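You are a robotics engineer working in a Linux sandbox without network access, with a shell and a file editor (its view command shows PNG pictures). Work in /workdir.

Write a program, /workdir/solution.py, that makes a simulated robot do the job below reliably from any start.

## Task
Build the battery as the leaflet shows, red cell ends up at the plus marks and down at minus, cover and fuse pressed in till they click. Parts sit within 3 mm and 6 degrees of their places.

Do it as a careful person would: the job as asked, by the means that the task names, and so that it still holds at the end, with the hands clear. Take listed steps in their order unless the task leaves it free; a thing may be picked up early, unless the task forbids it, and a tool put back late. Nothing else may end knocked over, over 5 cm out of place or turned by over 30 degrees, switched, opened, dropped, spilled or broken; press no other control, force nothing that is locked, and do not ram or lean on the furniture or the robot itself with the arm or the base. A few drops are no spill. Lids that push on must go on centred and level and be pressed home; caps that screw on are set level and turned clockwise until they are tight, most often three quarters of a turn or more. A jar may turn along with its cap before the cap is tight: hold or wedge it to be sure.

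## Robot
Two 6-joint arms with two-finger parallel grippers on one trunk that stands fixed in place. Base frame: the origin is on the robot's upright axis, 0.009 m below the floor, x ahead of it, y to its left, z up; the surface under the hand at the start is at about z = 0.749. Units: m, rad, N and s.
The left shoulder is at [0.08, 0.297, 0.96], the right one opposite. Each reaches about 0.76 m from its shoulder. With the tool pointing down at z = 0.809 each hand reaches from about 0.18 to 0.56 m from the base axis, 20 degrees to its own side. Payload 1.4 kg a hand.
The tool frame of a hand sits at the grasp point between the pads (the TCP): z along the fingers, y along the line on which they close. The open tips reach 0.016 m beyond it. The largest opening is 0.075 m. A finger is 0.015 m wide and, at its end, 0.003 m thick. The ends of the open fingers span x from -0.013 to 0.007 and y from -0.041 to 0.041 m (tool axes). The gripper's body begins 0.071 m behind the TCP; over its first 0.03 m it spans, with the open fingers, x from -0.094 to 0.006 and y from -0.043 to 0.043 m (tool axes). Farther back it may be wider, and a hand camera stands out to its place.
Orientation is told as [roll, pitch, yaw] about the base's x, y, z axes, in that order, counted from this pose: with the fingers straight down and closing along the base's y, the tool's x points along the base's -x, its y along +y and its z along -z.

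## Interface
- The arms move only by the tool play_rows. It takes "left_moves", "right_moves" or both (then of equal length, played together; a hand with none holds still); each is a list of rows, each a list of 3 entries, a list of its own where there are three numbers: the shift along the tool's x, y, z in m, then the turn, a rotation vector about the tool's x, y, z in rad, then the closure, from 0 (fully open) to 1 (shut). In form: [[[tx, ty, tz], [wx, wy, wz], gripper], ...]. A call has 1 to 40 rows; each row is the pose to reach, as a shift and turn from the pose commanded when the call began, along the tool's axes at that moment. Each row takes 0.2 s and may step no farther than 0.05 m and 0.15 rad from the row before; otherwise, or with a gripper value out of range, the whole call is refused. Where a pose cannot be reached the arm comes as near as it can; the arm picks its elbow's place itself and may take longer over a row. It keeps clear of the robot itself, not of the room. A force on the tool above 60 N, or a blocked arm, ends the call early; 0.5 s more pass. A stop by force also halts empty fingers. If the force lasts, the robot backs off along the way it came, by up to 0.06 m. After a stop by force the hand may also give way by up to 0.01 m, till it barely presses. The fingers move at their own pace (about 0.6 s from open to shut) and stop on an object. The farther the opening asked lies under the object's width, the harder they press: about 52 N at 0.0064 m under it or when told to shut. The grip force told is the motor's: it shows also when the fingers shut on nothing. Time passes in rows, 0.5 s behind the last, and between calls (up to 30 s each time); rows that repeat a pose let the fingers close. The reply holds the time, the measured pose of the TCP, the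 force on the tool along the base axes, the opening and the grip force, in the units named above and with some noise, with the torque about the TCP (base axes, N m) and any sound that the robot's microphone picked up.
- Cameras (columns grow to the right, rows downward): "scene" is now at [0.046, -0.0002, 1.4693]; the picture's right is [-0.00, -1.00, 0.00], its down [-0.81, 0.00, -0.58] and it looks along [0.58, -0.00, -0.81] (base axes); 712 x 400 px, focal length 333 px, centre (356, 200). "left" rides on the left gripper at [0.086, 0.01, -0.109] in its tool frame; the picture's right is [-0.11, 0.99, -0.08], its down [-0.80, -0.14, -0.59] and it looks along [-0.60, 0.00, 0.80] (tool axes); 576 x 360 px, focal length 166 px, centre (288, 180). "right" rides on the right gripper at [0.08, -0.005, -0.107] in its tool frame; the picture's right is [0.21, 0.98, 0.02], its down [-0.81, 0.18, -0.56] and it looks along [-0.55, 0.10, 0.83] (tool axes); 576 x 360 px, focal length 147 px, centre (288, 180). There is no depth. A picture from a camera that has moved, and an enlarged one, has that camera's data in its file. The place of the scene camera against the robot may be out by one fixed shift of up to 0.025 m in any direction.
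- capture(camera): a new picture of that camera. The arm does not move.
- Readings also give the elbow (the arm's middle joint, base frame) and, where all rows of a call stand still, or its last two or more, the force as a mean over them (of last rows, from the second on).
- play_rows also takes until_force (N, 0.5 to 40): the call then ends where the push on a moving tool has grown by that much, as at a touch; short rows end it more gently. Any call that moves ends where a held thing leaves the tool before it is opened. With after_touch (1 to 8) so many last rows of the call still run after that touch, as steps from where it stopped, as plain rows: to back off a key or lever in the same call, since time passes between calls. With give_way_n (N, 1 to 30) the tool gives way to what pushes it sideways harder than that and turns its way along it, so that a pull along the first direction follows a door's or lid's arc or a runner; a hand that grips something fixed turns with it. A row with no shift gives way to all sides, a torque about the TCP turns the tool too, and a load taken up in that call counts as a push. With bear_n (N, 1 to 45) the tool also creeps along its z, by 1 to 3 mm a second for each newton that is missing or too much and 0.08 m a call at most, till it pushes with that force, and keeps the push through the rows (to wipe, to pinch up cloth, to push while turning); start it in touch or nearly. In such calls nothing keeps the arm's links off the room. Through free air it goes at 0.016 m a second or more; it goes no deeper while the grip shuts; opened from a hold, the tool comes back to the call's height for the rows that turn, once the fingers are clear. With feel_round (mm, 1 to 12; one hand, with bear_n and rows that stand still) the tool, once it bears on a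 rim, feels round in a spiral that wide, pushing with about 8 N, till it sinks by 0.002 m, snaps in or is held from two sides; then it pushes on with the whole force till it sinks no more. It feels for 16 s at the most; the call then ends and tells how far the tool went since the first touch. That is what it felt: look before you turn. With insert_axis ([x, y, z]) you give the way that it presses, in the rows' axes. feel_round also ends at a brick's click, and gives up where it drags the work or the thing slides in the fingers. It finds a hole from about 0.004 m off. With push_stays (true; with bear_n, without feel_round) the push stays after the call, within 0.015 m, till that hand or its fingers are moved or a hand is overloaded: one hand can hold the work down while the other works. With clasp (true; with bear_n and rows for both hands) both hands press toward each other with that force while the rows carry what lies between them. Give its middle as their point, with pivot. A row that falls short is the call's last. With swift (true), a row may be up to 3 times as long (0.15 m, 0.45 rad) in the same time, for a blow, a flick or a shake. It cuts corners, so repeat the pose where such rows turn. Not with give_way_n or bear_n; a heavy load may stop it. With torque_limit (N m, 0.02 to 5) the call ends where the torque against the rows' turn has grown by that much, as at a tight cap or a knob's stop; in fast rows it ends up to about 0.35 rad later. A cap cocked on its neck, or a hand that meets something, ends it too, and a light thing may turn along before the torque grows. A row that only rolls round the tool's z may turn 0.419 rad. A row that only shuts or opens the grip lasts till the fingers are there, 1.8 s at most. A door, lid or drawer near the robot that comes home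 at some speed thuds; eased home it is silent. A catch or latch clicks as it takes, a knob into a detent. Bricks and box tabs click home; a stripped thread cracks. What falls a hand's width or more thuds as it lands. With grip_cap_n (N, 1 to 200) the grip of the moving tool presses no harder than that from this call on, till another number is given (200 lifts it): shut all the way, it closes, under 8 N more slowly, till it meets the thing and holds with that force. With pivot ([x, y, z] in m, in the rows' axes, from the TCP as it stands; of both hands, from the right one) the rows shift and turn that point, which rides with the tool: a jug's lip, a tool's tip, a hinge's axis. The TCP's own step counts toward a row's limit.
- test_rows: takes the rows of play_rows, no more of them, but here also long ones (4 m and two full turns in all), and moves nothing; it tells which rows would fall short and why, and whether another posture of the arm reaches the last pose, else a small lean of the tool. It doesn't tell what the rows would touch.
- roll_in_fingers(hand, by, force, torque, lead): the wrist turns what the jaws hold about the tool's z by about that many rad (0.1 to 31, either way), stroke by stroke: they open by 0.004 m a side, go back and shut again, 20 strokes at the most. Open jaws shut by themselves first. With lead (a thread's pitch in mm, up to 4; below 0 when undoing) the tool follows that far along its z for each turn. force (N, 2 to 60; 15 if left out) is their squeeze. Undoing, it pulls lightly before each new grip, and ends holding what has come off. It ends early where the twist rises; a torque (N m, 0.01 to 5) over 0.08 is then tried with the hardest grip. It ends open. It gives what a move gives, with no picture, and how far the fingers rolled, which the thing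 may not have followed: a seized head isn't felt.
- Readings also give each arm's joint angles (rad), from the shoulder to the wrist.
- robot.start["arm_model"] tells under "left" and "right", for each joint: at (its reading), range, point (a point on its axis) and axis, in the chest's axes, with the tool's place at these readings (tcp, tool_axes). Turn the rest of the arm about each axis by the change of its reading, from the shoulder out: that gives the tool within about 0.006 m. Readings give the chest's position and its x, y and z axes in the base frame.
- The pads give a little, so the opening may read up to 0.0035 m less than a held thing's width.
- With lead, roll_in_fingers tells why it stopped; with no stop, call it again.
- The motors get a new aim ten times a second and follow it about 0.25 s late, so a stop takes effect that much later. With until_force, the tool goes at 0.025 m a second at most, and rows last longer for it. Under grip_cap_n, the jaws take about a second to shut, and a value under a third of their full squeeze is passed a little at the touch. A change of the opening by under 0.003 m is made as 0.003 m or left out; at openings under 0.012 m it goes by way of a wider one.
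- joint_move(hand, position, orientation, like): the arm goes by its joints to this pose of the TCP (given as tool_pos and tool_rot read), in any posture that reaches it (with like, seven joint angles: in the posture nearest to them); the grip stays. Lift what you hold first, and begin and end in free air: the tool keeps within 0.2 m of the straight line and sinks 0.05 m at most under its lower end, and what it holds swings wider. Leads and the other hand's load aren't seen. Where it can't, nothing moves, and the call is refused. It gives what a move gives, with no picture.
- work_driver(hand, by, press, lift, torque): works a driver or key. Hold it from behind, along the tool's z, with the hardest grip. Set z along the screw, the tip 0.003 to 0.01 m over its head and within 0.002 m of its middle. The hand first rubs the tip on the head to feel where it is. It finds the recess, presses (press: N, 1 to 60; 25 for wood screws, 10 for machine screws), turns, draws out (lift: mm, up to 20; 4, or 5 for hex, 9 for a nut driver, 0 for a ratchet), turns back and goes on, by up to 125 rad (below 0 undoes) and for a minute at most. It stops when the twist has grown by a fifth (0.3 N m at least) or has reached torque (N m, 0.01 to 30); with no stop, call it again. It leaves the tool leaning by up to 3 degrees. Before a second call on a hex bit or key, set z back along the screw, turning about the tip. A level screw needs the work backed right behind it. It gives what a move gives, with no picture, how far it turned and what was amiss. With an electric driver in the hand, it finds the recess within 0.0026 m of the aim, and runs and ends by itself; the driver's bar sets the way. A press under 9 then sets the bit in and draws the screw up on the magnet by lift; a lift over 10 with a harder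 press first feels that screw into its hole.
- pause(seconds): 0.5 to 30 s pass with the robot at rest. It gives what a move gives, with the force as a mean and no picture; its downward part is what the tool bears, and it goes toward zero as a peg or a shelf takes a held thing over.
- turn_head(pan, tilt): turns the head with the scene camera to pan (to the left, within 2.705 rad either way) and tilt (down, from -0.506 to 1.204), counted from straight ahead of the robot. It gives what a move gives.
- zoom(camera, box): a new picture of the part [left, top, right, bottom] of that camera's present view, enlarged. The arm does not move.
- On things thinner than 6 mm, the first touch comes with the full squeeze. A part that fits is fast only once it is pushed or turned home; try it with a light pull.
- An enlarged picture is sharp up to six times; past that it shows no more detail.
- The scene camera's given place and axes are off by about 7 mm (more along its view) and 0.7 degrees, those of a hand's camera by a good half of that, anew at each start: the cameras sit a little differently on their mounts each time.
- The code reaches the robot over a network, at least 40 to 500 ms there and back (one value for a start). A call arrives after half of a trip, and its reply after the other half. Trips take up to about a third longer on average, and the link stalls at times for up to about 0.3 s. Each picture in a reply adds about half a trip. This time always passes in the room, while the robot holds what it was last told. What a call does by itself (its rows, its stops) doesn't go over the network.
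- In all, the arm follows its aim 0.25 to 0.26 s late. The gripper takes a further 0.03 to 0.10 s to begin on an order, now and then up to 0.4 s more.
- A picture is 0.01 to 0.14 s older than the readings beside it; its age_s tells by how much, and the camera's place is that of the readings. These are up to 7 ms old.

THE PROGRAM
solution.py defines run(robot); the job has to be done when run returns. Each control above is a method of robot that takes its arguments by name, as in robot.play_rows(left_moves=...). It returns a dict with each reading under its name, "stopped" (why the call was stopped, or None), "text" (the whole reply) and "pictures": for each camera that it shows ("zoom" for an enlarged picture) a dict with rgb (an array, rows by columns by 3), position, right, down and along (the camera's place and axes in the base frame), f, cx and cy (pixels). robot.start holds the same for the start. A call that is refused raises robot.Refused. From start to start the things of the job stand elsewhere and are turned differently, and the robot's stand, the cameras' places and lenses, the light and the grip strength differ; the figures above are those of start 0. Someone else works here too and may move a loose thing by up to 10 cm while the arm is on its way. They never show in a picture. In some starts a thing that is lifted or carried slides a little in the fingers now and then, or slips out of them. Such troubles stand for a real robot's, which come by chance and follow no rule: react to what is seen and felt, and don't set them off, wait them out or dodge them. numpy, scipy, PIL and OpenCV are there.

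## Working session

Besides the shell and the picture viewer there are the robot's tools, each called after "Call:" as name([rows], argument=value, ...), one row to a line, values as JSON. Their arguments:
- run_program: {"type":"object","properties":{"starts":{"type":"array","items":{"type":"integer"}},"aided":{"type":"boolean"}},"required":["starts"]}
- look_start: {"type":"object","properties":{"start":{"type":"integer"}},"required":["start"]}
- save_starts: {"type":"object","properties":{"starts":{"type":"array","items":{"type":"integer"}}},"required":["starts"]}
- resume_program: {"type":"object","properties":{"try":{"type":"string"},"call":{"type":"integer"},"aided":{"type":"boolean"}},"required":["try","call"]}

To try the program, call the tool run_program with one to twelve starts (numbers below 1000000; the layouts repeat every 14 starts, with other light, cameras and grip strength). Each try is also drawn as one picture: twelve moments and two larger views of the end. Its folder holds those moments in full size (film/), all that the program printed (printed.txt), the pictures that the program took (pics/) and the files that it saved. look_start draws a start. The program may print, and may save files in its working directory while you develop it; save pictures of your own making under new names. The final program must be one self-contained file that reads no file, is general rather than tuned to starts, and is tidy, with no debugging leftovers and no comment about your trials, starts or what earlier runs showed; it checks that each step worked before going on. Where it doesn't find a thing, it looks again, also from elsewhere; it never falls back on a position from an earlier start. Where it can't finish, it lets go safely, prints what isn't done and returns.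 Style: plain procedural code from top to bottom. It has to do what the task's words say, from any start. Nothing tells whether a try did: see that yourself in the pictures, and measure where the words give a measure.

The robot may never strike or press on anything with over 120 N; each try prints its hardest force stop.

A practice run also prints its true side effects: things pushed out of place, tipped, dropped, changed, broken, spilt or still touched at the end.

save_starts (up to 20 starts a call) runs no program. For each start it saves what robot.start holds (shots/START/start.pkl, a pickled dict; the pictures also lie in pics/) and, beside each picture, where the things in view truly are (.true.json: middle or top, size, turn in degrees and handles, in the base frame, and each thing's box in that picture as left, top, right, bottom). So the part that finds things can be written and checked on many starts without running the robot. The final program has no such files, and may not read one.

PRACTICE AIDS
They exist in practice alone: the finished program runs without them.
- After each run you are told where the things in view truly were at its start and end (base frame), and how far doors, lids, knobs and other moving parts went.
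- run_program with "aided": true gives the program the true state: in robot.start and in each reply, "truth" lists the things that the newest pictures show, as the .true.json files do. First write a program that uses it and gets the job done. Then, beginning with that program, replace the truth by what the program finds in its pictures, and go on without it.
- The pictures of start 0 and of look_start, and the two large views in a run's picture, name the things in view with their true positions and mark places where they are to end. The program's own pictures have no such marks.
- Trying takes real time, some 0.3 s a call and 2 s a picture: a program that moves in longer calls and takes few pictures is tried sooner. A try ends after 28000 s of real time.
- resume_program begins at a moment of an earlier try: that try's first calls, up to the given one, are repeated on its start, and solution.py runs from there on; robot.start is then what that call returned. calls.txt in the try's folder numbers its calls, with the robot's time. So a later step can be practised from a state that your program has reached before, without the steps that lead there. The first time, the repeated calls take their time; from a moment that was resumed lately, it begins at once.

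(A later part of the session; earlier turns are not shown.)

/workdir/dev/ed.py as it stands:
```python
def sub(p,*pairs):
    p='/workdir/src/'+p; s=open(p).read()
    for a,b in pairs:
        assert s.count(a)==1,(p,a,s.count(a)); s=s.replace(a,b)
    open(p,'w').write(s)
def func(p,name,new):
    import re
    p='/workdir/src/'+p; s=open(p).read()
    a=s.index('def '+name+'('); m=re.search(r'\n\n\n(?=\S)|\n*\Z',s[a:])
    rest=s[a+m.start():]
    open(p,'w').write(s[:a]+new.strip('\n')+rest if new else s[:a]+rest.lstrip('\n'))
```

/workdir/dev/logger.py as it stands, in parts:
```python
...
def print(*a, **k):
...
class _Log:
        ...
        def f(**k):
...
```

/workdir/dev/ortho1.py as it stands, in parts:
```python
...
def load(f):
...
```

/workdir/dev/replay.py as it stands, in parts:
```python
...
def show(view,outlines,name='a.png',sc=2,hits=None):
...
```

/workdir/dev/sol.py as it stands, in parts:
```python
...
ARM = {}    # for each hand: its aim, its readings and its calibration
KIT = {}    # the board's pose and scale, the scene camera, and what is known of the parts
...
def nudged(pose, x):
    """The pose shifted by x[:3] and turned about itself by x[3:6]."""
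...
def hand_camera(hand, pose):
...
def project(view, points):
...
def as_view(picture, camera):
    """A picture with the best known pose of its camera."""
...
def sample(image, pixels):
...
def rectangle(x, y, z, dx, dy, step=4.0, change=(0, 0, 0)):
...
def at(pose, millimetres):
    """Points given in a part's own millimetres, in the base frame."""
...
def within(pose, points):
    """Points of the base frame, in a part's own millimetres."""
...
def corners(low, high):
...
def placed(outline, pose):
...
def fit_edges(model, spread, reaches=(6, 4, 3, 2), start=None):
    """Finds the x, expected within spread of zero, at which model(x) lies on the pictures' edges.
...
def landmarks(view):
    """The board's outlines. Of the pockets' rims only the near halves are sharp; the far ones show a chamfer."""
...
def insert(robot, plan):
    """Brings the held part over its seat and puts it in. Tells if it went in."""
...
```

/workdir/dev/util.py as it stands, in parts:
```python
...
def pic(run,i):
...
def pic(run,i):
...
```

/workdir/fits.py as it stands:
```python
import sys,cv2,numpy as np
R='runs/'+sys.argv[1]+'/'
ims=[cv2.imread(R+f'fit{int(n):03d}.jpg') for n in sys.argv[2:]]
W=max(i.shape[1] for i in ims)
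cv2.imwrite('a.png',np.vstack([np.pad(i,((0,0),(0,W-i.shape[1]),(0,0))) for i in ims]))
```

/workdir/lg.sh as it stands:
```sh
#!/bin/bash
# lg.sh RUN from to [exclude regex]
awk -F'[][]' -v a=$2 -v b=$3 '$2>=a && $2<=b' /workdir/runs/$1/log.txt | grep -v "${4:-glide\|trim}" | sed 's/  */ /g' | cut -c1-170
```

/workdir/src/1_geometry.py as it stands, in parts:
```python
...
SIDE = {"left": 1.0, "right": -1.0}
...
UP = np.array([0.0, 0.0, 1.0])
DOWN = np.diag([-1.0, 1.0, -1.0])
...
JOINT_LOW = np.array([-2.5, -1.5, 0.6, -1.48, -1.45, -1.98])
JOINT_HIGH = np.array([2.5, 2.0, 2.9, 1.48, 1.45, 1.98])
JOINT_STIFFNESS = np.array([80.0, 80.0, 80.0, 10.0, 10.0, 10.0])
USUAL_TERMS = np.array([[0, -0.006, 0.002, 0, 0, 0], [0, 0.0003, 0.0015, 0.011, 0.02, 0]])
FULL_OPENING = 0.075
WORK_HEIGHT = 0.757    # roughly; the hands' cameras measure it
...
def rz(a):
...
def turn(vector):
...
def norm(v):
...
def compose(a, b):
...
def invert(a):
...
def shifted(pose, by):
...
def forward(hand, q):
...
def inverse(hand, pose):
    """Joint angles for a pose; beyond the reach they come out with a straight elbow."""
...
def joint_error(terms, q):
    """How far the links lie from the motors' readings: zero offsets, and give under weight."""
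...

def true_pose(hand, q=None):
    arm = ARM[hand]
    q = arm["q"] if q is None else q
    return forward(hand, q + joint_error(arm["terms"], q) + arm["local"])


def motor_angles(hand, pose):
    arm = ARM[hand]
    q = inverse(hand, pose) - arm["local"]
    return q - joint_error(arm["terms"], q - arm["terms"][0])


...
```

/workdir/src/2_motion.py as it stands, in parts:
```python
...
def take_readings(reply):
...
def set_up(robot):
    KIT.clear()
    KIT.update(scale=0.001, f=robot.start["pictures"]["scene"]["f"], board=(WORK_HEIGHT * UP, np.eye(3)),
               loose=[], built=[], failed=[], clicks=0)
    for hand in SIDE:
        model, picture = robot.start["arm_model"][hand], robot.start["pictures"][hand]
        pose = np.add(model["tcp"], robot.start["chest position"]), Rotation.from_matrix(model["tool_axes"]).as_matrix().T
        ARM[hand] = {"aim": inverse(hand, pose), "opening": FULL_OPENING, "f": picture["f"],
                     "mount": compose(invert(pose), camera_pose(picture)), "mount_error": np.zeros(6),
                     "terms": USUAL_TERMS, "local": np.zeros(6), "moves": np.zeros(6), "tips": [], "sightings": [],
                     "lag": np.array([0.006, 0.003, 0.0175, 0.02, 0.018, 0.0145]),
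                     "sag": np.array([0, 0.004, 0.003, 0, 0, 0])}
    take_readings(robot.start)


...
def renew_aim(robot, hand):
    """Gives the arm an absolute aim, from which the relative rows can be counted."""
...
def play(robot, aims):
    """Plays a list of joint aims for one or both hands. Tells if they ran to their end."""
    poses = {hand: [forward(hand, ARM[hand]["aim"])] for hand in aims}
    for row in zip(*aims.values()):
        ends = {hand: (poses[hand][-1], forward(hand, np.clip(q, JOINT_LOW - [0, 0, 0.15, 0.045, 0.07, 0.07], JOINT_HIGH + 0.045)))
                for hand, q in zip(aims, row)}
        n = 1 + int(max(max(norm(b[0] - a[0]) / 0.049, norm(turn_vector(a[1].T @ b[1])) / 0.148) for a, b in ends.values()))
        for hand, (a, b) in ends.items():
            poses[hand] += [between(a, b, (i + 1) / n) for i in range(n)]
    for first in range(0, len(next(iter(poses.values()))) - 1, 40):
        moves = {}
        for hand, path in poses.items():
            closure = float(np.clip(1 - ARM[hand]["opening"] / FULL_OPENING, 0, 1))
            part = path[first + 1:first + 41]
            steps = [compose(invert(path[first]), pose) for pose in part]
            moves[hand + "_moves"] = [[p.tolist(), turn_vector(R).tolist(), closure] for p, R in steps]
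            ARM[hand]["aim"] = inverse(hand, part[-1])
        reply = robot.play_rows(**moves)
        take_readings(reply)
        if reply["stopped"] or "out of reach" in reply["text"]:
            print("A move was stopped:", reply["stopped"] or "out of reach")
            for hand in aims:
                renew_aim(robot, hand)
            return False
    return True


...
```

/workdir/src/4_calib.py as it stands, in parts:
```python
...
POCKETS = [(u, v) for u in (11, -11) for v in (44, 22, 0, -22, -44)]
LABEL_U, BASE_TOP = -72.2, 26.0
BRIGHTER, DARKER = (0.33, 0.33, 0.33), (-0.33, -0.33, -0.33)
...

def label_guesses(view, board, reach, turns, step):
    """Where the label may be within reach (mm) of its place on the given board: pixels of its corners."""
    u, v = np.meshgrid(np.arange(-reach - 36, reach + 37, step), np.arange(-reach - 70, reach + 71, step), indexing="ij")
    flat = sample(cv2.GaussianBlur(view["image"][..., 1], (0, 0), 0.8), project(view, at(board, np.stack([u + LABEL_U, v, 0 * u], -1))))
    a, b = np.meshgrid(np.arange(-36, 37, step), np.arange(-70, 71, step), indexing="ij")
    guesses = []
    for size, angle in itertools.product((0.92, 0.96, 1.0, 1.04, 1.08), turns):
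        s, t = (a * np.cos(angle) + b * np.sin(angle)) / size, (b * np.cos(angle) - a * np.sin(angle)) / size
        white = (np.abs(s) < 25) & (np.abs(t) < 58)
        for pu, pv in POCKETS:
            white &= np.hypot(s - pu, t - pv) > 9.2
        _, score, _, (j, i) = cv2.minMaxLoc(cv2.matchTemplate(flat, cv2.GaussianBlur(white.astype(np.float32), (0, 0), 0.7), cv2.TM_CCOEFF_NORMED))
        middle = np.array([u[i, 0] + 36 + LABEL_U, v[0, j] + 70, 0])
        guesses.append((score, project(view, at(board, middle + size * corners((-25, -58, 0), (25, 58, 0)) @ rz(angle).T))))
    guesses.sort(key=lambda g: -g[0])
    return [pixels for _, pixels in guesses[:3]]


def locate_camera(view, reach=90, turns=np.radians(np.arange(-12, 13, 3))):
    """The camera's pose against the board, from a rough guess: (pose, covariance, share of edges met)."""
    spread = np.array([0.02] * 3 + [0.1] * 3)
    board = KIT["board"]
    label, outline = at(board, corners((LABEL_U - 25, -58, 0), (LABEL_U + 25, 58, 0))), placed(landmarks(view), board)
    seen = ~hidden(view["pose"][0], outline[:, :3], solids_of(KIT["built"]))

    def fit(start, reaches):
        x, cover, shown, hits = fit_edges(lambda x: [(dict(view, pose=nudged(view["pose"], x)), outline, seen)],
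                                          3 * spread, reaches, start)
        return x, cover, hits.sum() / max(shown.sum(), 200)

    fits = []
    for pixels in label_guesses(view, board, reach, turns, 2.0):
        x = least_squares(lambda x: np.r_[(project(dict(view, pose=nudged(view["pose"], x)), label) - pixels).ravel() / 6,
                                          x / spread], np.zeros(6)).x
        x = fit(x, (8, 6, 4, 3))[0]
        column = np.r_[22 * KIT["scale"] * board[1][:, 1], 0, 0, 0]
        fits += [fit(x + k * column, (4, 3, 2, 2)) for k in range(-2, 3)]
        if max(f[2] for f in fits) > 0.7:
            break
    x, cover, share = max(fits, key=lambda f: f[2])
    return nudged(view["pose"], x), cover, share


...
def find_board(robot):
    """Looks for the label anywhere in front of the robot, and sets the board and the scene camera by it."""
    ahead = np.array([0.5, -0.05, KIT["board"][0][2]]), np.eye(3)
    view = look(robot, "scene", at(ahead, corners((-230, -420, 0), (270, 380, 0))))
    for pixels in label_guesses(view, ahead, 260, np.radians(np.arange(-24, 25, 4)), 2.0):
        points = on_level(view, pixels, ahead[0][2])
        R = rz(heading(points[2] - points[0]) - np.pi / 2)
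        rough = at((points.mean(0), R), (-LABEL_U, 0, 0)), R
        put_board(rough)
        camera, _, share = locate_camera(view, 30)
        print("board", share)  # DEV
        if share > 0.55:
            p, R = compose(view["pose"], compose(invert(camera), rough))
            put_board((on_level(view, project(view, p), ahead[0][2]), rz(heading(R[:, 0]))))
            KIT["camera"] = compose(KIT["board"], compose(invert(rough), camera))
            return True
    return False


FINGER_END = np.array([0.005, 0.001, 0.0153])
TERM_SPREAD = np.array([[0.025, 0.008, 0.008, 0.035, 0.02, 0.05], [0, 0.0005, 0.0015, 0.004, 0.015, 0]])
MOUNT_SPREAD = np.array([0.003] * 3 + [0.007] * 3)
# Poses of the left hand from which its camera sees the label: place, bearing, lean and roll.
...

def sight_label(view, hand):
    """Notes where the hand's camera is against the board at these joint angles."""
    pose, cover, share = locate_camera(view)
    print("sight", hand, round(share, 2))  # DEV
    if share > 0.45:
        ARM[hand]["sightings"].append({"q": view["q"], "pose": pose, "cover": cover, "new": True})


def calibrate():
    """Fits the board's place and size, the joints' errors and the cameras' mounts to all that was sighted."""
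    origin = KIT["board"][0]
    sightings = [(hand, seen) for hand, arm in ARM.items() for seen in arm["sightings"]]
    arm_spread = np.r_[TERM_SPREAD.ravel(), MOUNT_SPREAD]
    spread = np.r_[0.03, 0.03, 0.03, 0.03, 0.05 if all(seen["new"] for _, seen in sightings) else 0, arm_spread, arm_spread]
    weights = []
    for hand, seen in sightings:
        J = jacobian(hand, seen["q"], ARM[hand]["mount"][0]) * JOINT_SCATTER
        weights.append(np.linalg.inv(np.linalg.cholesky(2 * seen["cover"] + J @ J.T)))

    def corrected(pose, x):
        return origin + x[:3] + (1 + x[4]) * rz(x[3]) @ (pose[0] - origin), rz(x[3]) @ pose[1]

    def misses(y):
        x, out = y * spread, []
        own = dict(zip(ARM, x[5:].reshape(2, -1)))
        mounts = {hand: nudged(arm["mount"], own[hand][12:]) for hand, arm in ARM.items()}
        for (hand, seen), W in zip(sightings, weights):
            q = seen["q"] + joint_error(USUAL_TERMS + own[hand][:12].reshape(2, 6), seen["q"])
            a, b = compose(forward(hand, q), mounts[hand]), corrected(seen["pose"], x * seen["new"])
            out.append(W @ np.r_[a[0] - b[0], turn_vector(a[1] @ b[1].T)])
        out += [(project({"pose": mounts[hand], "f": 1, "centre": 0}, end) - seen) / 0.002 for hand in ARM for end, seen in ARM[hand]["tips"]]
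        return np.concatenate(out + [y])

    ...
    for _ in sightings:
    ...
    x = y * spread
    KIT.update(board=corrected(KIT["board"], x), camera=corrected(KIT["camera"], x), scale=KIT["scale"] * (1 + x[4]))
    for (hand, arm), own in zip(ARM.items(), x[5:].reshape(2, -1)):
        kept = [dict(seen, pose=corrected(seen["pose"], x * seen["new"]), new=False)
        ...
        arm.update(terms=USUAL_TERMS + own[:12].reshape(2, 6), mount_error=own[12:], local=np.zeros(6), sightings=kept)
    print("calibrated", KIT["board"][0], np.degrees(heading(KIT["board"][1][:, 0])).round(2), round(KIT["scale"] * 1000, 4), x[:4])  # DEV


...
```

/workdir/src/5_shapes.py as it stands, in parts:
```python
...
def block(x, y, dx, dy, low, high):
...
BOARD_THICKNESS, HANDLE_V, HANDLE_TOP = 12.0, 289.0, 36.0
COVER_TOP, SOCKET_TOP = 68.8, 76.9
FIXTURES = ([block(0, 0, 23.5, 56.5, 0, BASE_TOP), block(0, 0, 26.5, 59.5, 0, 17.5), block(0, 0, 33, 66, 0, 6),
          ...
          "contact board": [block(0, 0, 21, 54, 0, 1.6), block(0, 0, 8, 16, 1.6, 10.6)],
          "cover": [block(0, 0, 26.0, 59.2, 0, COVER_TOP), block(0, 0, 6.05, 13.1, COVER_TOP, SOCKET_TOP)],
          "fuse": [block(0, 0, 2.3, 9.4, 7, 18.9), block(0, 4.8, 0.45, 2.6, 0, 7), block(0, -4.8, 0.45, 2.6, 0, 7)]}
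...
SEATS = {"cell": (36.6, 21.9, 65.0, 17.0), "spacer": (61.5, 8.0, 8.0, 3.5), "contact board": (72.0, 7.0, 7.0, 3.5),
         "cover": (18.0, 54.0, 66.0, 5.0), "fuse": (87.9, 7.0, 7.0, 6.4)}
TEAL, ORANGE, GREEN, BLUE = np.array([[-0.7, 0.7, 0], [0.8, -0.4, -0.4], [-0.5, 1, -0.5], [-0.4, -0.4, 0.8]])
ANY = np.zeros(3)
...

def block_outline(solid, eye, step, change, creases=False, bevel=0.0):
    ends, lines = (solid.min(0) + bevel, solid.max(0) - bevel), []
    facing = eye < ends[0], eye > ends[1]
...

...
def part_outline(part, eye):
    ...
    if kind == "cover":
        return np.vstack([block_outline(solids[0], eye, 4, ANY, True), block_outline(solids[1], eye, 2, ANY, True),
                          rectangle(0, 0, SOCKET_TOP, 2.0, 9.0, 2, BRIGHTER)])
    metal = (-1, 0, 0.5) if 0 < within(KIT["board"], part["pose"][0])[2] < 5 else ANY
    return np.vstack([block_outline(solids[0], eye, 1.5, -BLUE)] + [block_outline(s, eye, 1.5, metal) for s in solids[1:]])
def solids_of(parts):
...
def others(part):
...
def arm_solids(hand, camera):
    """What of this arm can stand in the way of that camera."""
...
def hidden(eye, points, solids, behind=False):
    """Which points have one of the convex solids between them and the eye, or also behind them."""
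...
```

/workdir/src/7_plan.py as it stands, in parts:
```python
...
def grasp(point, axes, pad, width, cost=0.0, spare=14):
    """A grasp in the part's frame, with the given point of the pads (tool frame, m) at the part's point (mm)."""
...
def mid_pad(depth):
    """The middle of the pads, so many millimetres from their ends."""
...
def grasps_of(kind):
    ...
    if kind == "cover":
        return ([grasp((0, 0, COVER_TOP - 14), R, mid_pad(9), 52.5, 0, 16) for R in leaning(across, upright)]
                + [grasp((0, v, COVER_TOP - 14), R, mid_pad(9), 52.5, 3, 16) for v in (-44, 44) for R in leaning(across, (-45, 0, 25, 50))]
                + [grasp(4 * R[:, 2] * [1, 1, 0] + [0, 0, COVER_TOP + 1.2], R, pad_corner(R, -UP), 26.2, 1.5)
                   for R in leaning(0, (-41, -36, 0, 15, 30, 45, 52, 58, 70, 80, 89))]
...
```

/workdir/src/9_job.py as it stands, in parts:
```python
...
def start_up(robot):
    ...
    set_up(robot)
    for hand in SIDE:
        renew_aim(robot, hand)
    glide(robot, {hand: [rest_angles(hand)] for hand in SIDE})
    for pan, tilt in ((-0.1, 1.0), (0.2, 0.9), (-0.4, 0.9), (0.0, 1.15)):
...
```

```bash
cd /workdir && grep -n "PLAN" runs/027_start4/log.txt | sed -n '6,7p;10,11p' | cut -c1-100; a=$(grep "PLAN" runs/027_start4/log.txt | sed -n '6p' | sed 's/^\[\([0-9]*\).*/\1/'); ./lg.sh 027_start4 $a $((a+22)) "trim\|STATE\|glide"; b=$(grep "PLAN" runs/027_start4/log.txt | sed -n '10p' | sed 's/^\[\([0-9]*\).*/\1/'); ./lg.sh 027_start4 $b $((b+18)) "trim\|STATE\|glide"
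```

```text
255:[257] PLAN cell left 2.6 True 0 34 0.019 [-66. 181.  32.] [ 11. -44.  37.]
276:[282] PLAN cell right 2.8 True 0 34 0.019 [-120.   60.   32.] [ 11. -44.  37.]
368:[378] PLAN cell left 3.5 True 0.013 4 0.019 [-93. 268.  32.] [-11. -44.  37.]
388:[402] PLAN cell right 3.5 True 0.013 4 0.019 [-120.   63.   32.] [-11. -44.  37.]
[257] PLAN cell left 2.6 True 0 34 0.019 [-66. 181. 32.] [ 11. -44. 37.]
[260] fit cell s39/46 s97/133 l44/62 l185/201 moved [-1.1 -0.6 0.5] [0.4 0. 0.1] [ 5. 5. -10. -1. -7. 1.]
[264] at grasp [-1.1 0.1 -1.6]
[265] gripped 0.0179 0.0185 [-1.2 0.9 -1.3]
[270] slid [1. 0. 0.] 0.0
[270] fit cell s1/48 s125/176 r1/55 r251/288 l50/78 l86/246 moved [0.2 0.6 0.9] [-0. -0.6 -0. ] grip change [ 1.2 -0. -0.8] [ 21. 3. -13. 3. -15. 8.]
[274] slid [ 1. 0. -1.] 0.0
[274] fit cell s18/25 s137/140 r37/52 r246/252 l57/82 l186/204 moved [-0.2 0.1 0.1] [-0.2 -0.1 -0. ] grip change [ 1.3 0. -1.2] [ 6. 3. -10. 14. -9. 4.]
[378] PLAN cell left 3.5 True 0.013 4 0.019 [-93. 268. 32.] [-11. -44. 37.]
[381] fit cell s66/82 s23/24 l50/81 l13/14 moved [-0.4 -0.2 0.4] [ 0.3 -0.1 0.3] [ 3. 2. -3. -18. -4. 1.]
[384] at grasp [-0.8 1.1 -1.4]
[385] gripped 0.0179 0.0185 [-0.7 1.1 -1.2]
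[390] slid [ 6. 0. -6.] 10.0
[390] fit cell s19/80 s174/237 r13/49 r256/311 l37/88 l39/135 moved [ 0.5 0.4 -2. ] [ 1.6 1. -0.1] grip change [11.5 1. -7.6] [ -3. 7. -1. -28. 6. 0.]
[394] slid [ 1. 0. -1.] 0.0
[394] fit cell s13/22 s173/176 r36/47 r240/250 l57/82 l179/204 moved [-0.6 0.4 1.6] [-0.2 -0.7 0. ] grip change [ 1.7 -0.1 -2.2] [ 6. 4. -8. 7. -11. 4.]
```

```bash
cd /workdir && python3 fits.py 027_start4 270 390; grep "sight\|calibrated" runs/027_start4/log.txt | sed 's/  */ /g' | tr '\n' ';' | cut -c1-900
```

```text
[18] sight left 0.21;[20] sight left 0.21;[22] sight left 0.83;[24] sight left 0.15;[26] sight left 0.87;[28] sight left 0.21;[30] sight right 0.81;[32] sight right 0.8;[34] sight right 0.81;[36] sight right 0.8;[38] sight right 0.86;[40] sight right 0.84;[40] sighting errors [1. 1. 2. 2. 1. 3. 4. 3.];[40] calibrated [0.5574 0.016 0.7472] 4.36 1.0305 [ 0.0115 0.0173 -0.0098 0.0235];[43] sight left 0.24;[45] sight left 0.74;[47] sight left 0.8;[49] sight left 0.71;[51] sight left 0.91;[53] sight left 0.36;[55] sight right 0.79;[57] sight right 0.81;[59] sight right 0.77;[61] sight right 0.86;[63] sight right 0.86;[65] sight right 0.84;[65] sighting errors [ 1. 3. 3. 1. 25. 3. 2. 2. 1. 3. 4. 2. 2. 2. 1. 3. 4. 2.];[65] sighting errors [1. 2. 3. 1. 0. 3. 2. 2. 1. 3. 4. 2. 2. 2. 1. 3. 4. 2.];[65] calibrated [0.5569 0.016 0.7471] 4.48 1.0305 [-0.0005 -0.0001 -0.0001 0.0019];[116] sight left 0.
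```

View /workdir/a.png

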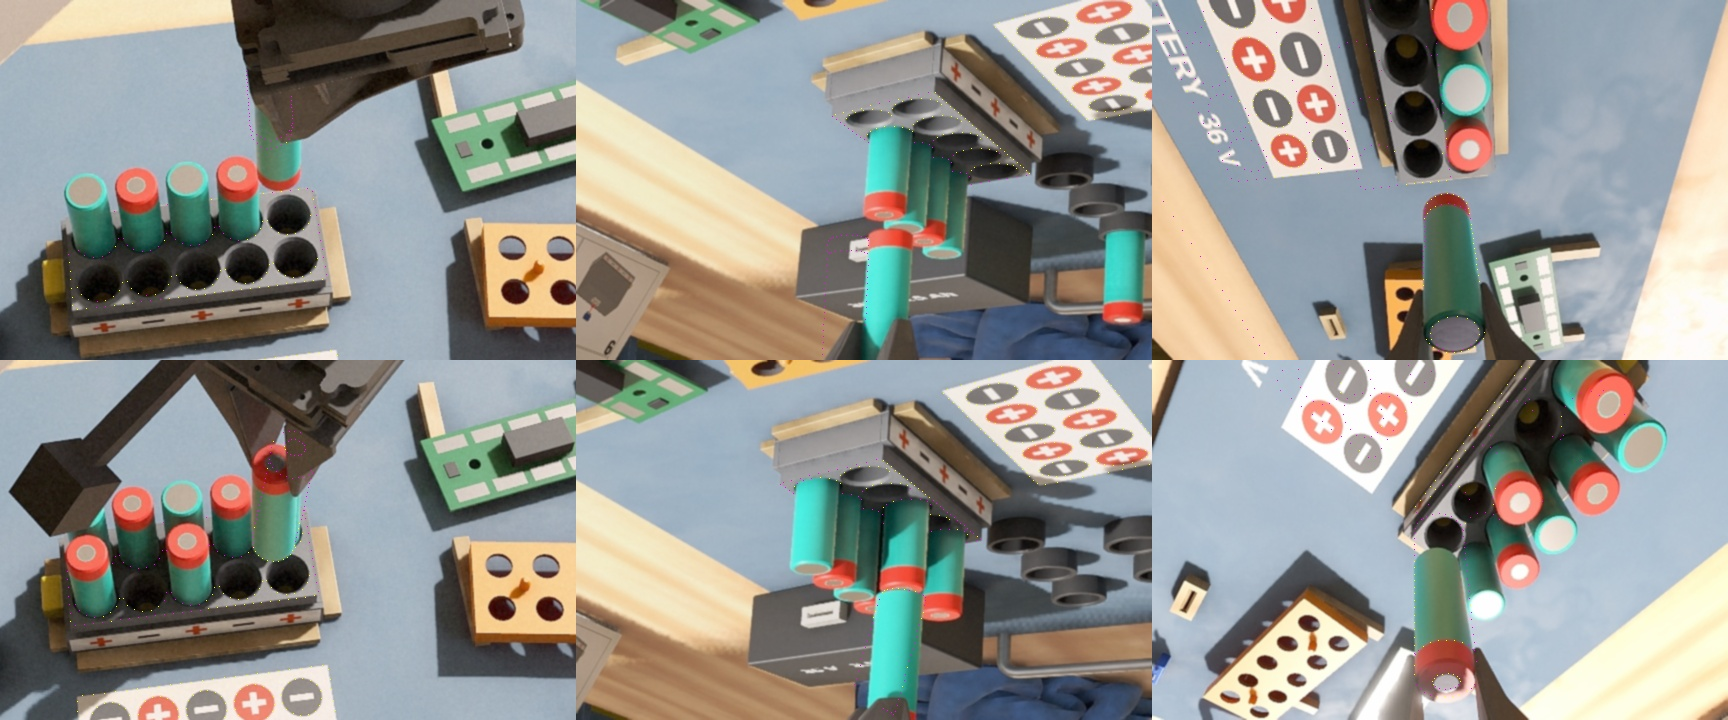

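```bash
cd /workdir && cat > dev/t4.py <<'E'
import sys; sys.path.insert(0,'dev')
from replay import *
run='runs/027_start4'
a,k=pickle.load(open(run+'/state065.pkl','rb'));ARM.update(a);KIT.update(k)
print({h:(ARM[h]['terms']*1000).round() for h in ARM})
ims=[]
for n in (18,20,24,28,43,53):
    v=as_view(pic(run,n),'left')
    ims.append(show(v,placed(landmarks(v),KIT['board']),None,1))
cv2.imwrite('a.png',np.vstack([np.hstack(ims[:3]),np.hstack(ims[3:])]))
E
python3 dev/t4.py;  grep "sight\|calibrated" runs/027_start4/log.txt | sed 's/  */ /g' | tr '\n' ';' | cut -c880-1500
```

```text
{'left': array([[ 43.,   5.,   5.,  85., -22., -19.],
       [  0.,   0.,   2.,  12.,  23.,   0.]]), 'right': array([[31.,  2., -2., -9., -6., 84.],
       [ 0.,  0.,  0., 10.,  4.,  0.]])}
];[116] sight left 0.91;[118] sight left 0.43;[120] sight right 0.86;[122] sight right 0.83;[122] sighting errors [1. 2. 4. 1. 3. 3. 2. 2. 1. 3. 4. 2. 2. 2. 1. 3. 4. 2. 2. 2.];[122] calibrated [0.406 0.0074 0.7477] 3.59 1.0305 [-0.0001 -0.0004 0.0006 0.0008];
```

View /workdir/a.png

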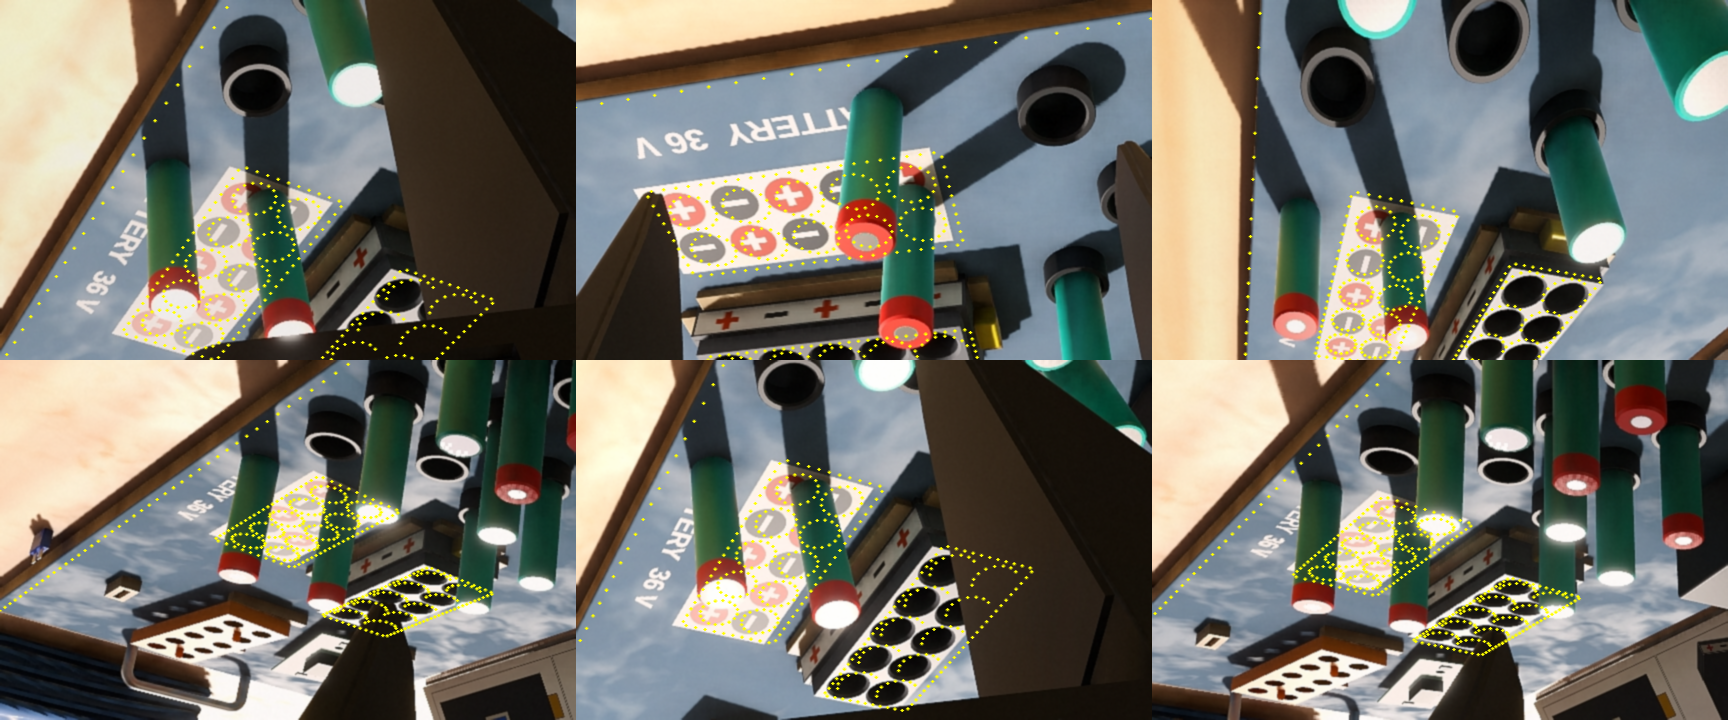

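```bash
cd /workdir && cp -r src dev/src_c5 && python3 - <<'E'
import sys; sys.path.insert(0,'dev')
from ed import *
# geometry: trunk tilt
sub('1_geometry.py',("[0, 0.0003, 0.0015, 0.011, 0.02, 0]])\n","[0, 0.0003, 0.0015, 0.011, 0.011, 0]])\nUSUAL_STOOP = np.array([0.0, -0.01, 0.0])\n"),
('''def true_pose(hand, q=None):
    arm = ARM[hand]
    q = arm["q"] if q is None else q
    return forward(hand, q + joint_error(arm["terms"], q) + arm["local"])
''','''def stooped(pose, stoop):
    """The pose with the trunk tilted by this rotation vector."""
    return compose((0.96 * UP, turn(stoop)), shifted(pose, -0.96 * UP))


def true_pose(hand, q=None):
    arm = ARM[hand]
    q = arm["q"] if q is None else q
    return stooped(forward(hand, q + joint_error(arm["terms"], q) + arm["local"]), KIT["stoop"])
'''),('''    q = inverse(hand, pose) - arm["local"]''','''    q = inverse(hand, stooped(pose, -KIT["stoop"])) - arm["local"]'''))
sub('2_motion.py',("loose=[], built=[], failed=[], clicks=0)","stoop=USUAL_STOOP, loose=[], built=[], failed=[], clicks=0)"),
('''            for hand in aims:
                renew_aim(robot, hand)
''','''            renew_aims(robot)
'''))
func('2_motion.py','renew_aim','''
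def renew_aims(robot):
    """Gives each arm an absolute aim, from which the relative rows can be counted. Any stop resets both."""
    for hand, arm in ARM.items():
        arm["aim"] = arm["q"]
        for rise in (0.0, 0.01, 0.03):
            p, R = shifted(forward(hand, np.clip(arm["q"], JOINT_LOW - 0.04, JOINT_HIGH + 0.04)), rise * UP)
            try:
                take_readings(robot.joint_move(hand=hand, position=p.tolist(),
                                               orientation=Rotation.from_matrix(R @ DOWN).as_euler("xyz").tolist()))
            except robot.Refused:
                continue
            arm["aim"] = inverse(hand, (p, R))
            break
''')
sub('9_job.py',('''    for hand in SIDE:
        renew_aim(robot, hand)
''','''    renew_aims(robot)
'''))
# cover shape
sub('5_shapes.py',("COVER_TOP, SOCKET_TOP = 68.8, 76.9","COVER_TOP, SOCKET_TOP = 69.5, 77.5"),
("block(0, 0, 26.0, 59.2, 0, COVER_TOP), block(0, 0, 6.05, 13.1,","block(0, 0, 26.5, 59.5, 0, COVER_TOP), block(0, 0, 6.15, 13.1,"),
('"fuse": (87.9,','"fuse": (88.5,'),
("creases=False, bevel","creases=0, bevel"),
('''        return np.vstack([block_outline(solids[0], eye, 4, ANY, True), block_outline(solids[1], eye, 2, ANY, True),
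                          rectangle(0, 0, SOCKET_TOP, 2.0, 9.0, 2, BRIGHTER)])
''','''        outline = np.vstack([block_outline(solids[0], eye, 4, ANY, 1.5, 1.5), block_outline(solids[1], eye, 2, ANY, 1),
                             rectangle(0, 0, SOCKET_TOP, 2.0, 9.0, 2, BRIGHTER)])
        on_ledge = np.abs(within(KIT["board"], at(part["pose"], outline[:, :3])) - SEATS[kind][0] * UP) < (30, 63, 4)
        return outline[~on_ledge.all(1)]
'''),
('''    ends, lines = (solid.min(0) + bevel''','''    """The block's silhouette, and its inner edges with so many steps from point to point."""
    ends, lines = (solid.min(0) + bevel'''))
sub('7_plan.py',("[grasp((0, 0, COVER_TOP - 14), R, mid_pad(9), 52.5, 0, 16)","[grasp((0, 0, COVER_TOP - 14), R, mid_pad(9), 53, 0, 16)"),("mid_pad(9), 52.5, 3, 16)","mid_pad(9), 53, 3, 16)"),("COVER_TOP + 1.2]","COVER_TOP + 1.0]"))
# calibration
func('4_calib.py','label_guesses','''
def edge_directions(image, faint):
    slopes = np.dstack(np.gradient(cv2.GaussianBlur(image.astype(np.float32), (0, 0), 0.7)))
    return slopes / (np.linalg.norm(slopes, axis=2, keepdims=True) + faint)


def label_guesses(view, board, reach, turns):
    """Where the label may be within reach (mm) of its place on the given board: pixels of its corners."""
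    u, v = np.meshgrid(np.arange(-reach - 36, reach + 37, 2.0), np.arange(-reach - 70, reach + 71, 2.0), indexing="ij")
    flat = sample(cv2.GaussianBlur(view["image"][..., 1], (0, 0), 0.8), project(view, at(board, np.stack([u + LABEL_U, v, 0 * u], -1))))
    flat = edge_directions(flat, 4.0)
    a, b = np.meshgrid(np.arange(-36, 37, 2.0), np.arange(-70, 71, 2.0), indexing="ij")
    guesses = []
    for size, angle in itertools.product((0.88, 0.92, 0.96, 1.0, 1.04, 1.08, 1.12), turns):
        s, t = (a * np.cos(angle) + b * np.sin(angle)) / size, (b * np.cos(angle) - a * np.sin(angle)) / size
        white = (np.abs(s) < 25) & (np.abs(t) < 58)
        for pu, pv in POCKETS:
            white &= np.hypot(s - pu, t - pv) > 9.2
        _, score, _, (j, i) = cv2.minMaxLoc(cv2.matchTemplate(flat, edge_directions(white, 0.15), cv2.TM_CCORR))
        middle = np.array([u[i, 0] + 36 + LABEL_U, v[0, j] + 70, 0])
        guesses.append((score / size, project(view, at(board, middle + size * corners((-25, -58, 0), (25, 58, 0)) @ rz(angle).T))))
    guesses.sort(key=lambda g: -g[0])
    return [pixels for _, pixels in guesses[:3]]
''')
func('4_calib.py','locate_camera','''
def locate_camera(view, reach):
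    """The camera's pose against the board, from a guess within reach (mm): (pose, covariance, share of edges met)."""
    spread = np.array([0.02] * 3 + [0.1] * 3)
    board = KIT["board"]
    label, outline = at(board, corners((LABEL_U - 25, -58, 0), (LABEL_U + 25, 58, 0))), placed(landmarks(view), board)

    def fit(start, reaches):
        x, cover, shown, hits = fit_edges(lambda x: [(dict(view, pose=nudged(view["pose"], x)), outline, seen)],
                                          3 * spread, reaches, start)
        return x, cover, hits.sum() / max(shown.sum(), 150)

    fits = []
    for pixels in label_guesses(view, board, reach, np.radians(np.arange(-12, 13, 3))):
        x = least_squares(lambda x: np.r_[(project(dict(view, pose=nudged(view["pose"], x)), label) - pixels).ravel() / 6,
                                          x / spread], np.zeros(6)).x
        seen = ~hidden(view["pose"][0] + x[:3], outline[:, :3], solids_of(others(None)))
        if view["camera"] in ARM:
            p, R = compose(view["pose"], invert(nudged(view["pose"], x)))
            seen &= ~hidden(view["pose"][0], p + outline[:, :3] @ R.T, arm_solids(view["camera"], view["camera"]))
        x = fit(x, (8, 6, 4, 3))[0]
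        column = np.r_[22 * KIT["scale"] * board[1][:, 1], 0, 0, 0]
        fits += [fit(x + k * column, (4, 3, 2, 2)) for k in range(-2, 3)]
        if max(f[2] for f in fits) > 0.7:
            break
    x, cover, share = max(fits, key=lambda f: f[2])
    return nudged(view["pose"], x), cover, share
''')
sub('4_calib.py',("np.radians(np.arange(-24, 25, 4)), 2.0):","np.radians(np.arange(-24, 25, 4))):"),
("[0, 0.0005, 0.0015, 0.004, 0.015, 0]])\n","[0, 0.0005, 0.0015, 0.004, 0.005, 0]])\nSTOOP_SPREAD = np.array([0.005, 0.008, 0.0])\n"),
("else 0, arm_spread, arm_spread]","else 0,\n                   STOOP_SPREAD, arm_spread, arm_spread]"),
("own = dict(zip(ARM, x[5:].reshape(2, -1)))","own = dict(zip(ARM, x[8:].reshape(2, -1)))"),
('''            a, b = compose(forward(hand, q), mounts[hand]), corrected(seen["pose"], x * seen["new"])
''','''            a = compose(stooped(forward(hand, q), USUAL_STOOP + x[5:8]), mounts[hand])
            b = corrected(seen["pose"], x * seen["new"])
'''),
('''scale=KIT["scale"] * (1 + x[4]))
    for (hand, arm), own in zip(ARM.items(), x[5:].reshape(2, -1)):''','''scale=KIT["scale"] * (1 + x[4]),
               stoop=USUAL_STOOP + x[5:8])
    for part in others(None):
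        part["pose"] = corrected(part["pose"], x)
    for (hand, arm), own in zip(ARM.items(), x[8:].reshape(2, -1)):'''),
("4), x[:4])  # DEV","4), x[:4], KIT['stoop'][:2])  # DEV"))
func('4_calib.py','sight_label','''
def sight_label(view, reach):
    """Notes where the hand's camera was against the board at the joint angles of this picture. Tells if that was seen."""
    hand = view["camera"]
    ARM[hand]["q"], now = view["q"], ARM[hand]["q"]
    pose, cover, share = locate_camera(dict(view, pose=hand_camera(hand, true_pose(hand))), reach)
    ARM[hand]["q"] = now
    print("sight", hand, round(share, 2))  # DEV
    if share > 0.55:
        ARM[hand]["sightings"].append({"q": view["q"], "pose": pose, "cover": cover, "new": True})
    return share > 0.55
''')
E
grep -n "new" src/4_calib.py | cut -c1-160
```

```text
138:        ARM[hand]["sightings"].append({"q": view["q"], "pose": pose, "cover": cover, "new": True})
147:    spread = np.r_[0.03, 0.03, 0.03, 0.03, 0.05 if all(seen["new"] for _, seen in sightings) else 0,
164:            b = corrected(seen["pose"], x * seen["new"])
183:        kept = [dict(seen, pose=corrected(seen["pose"], x * seen["new"]), new=False)
```

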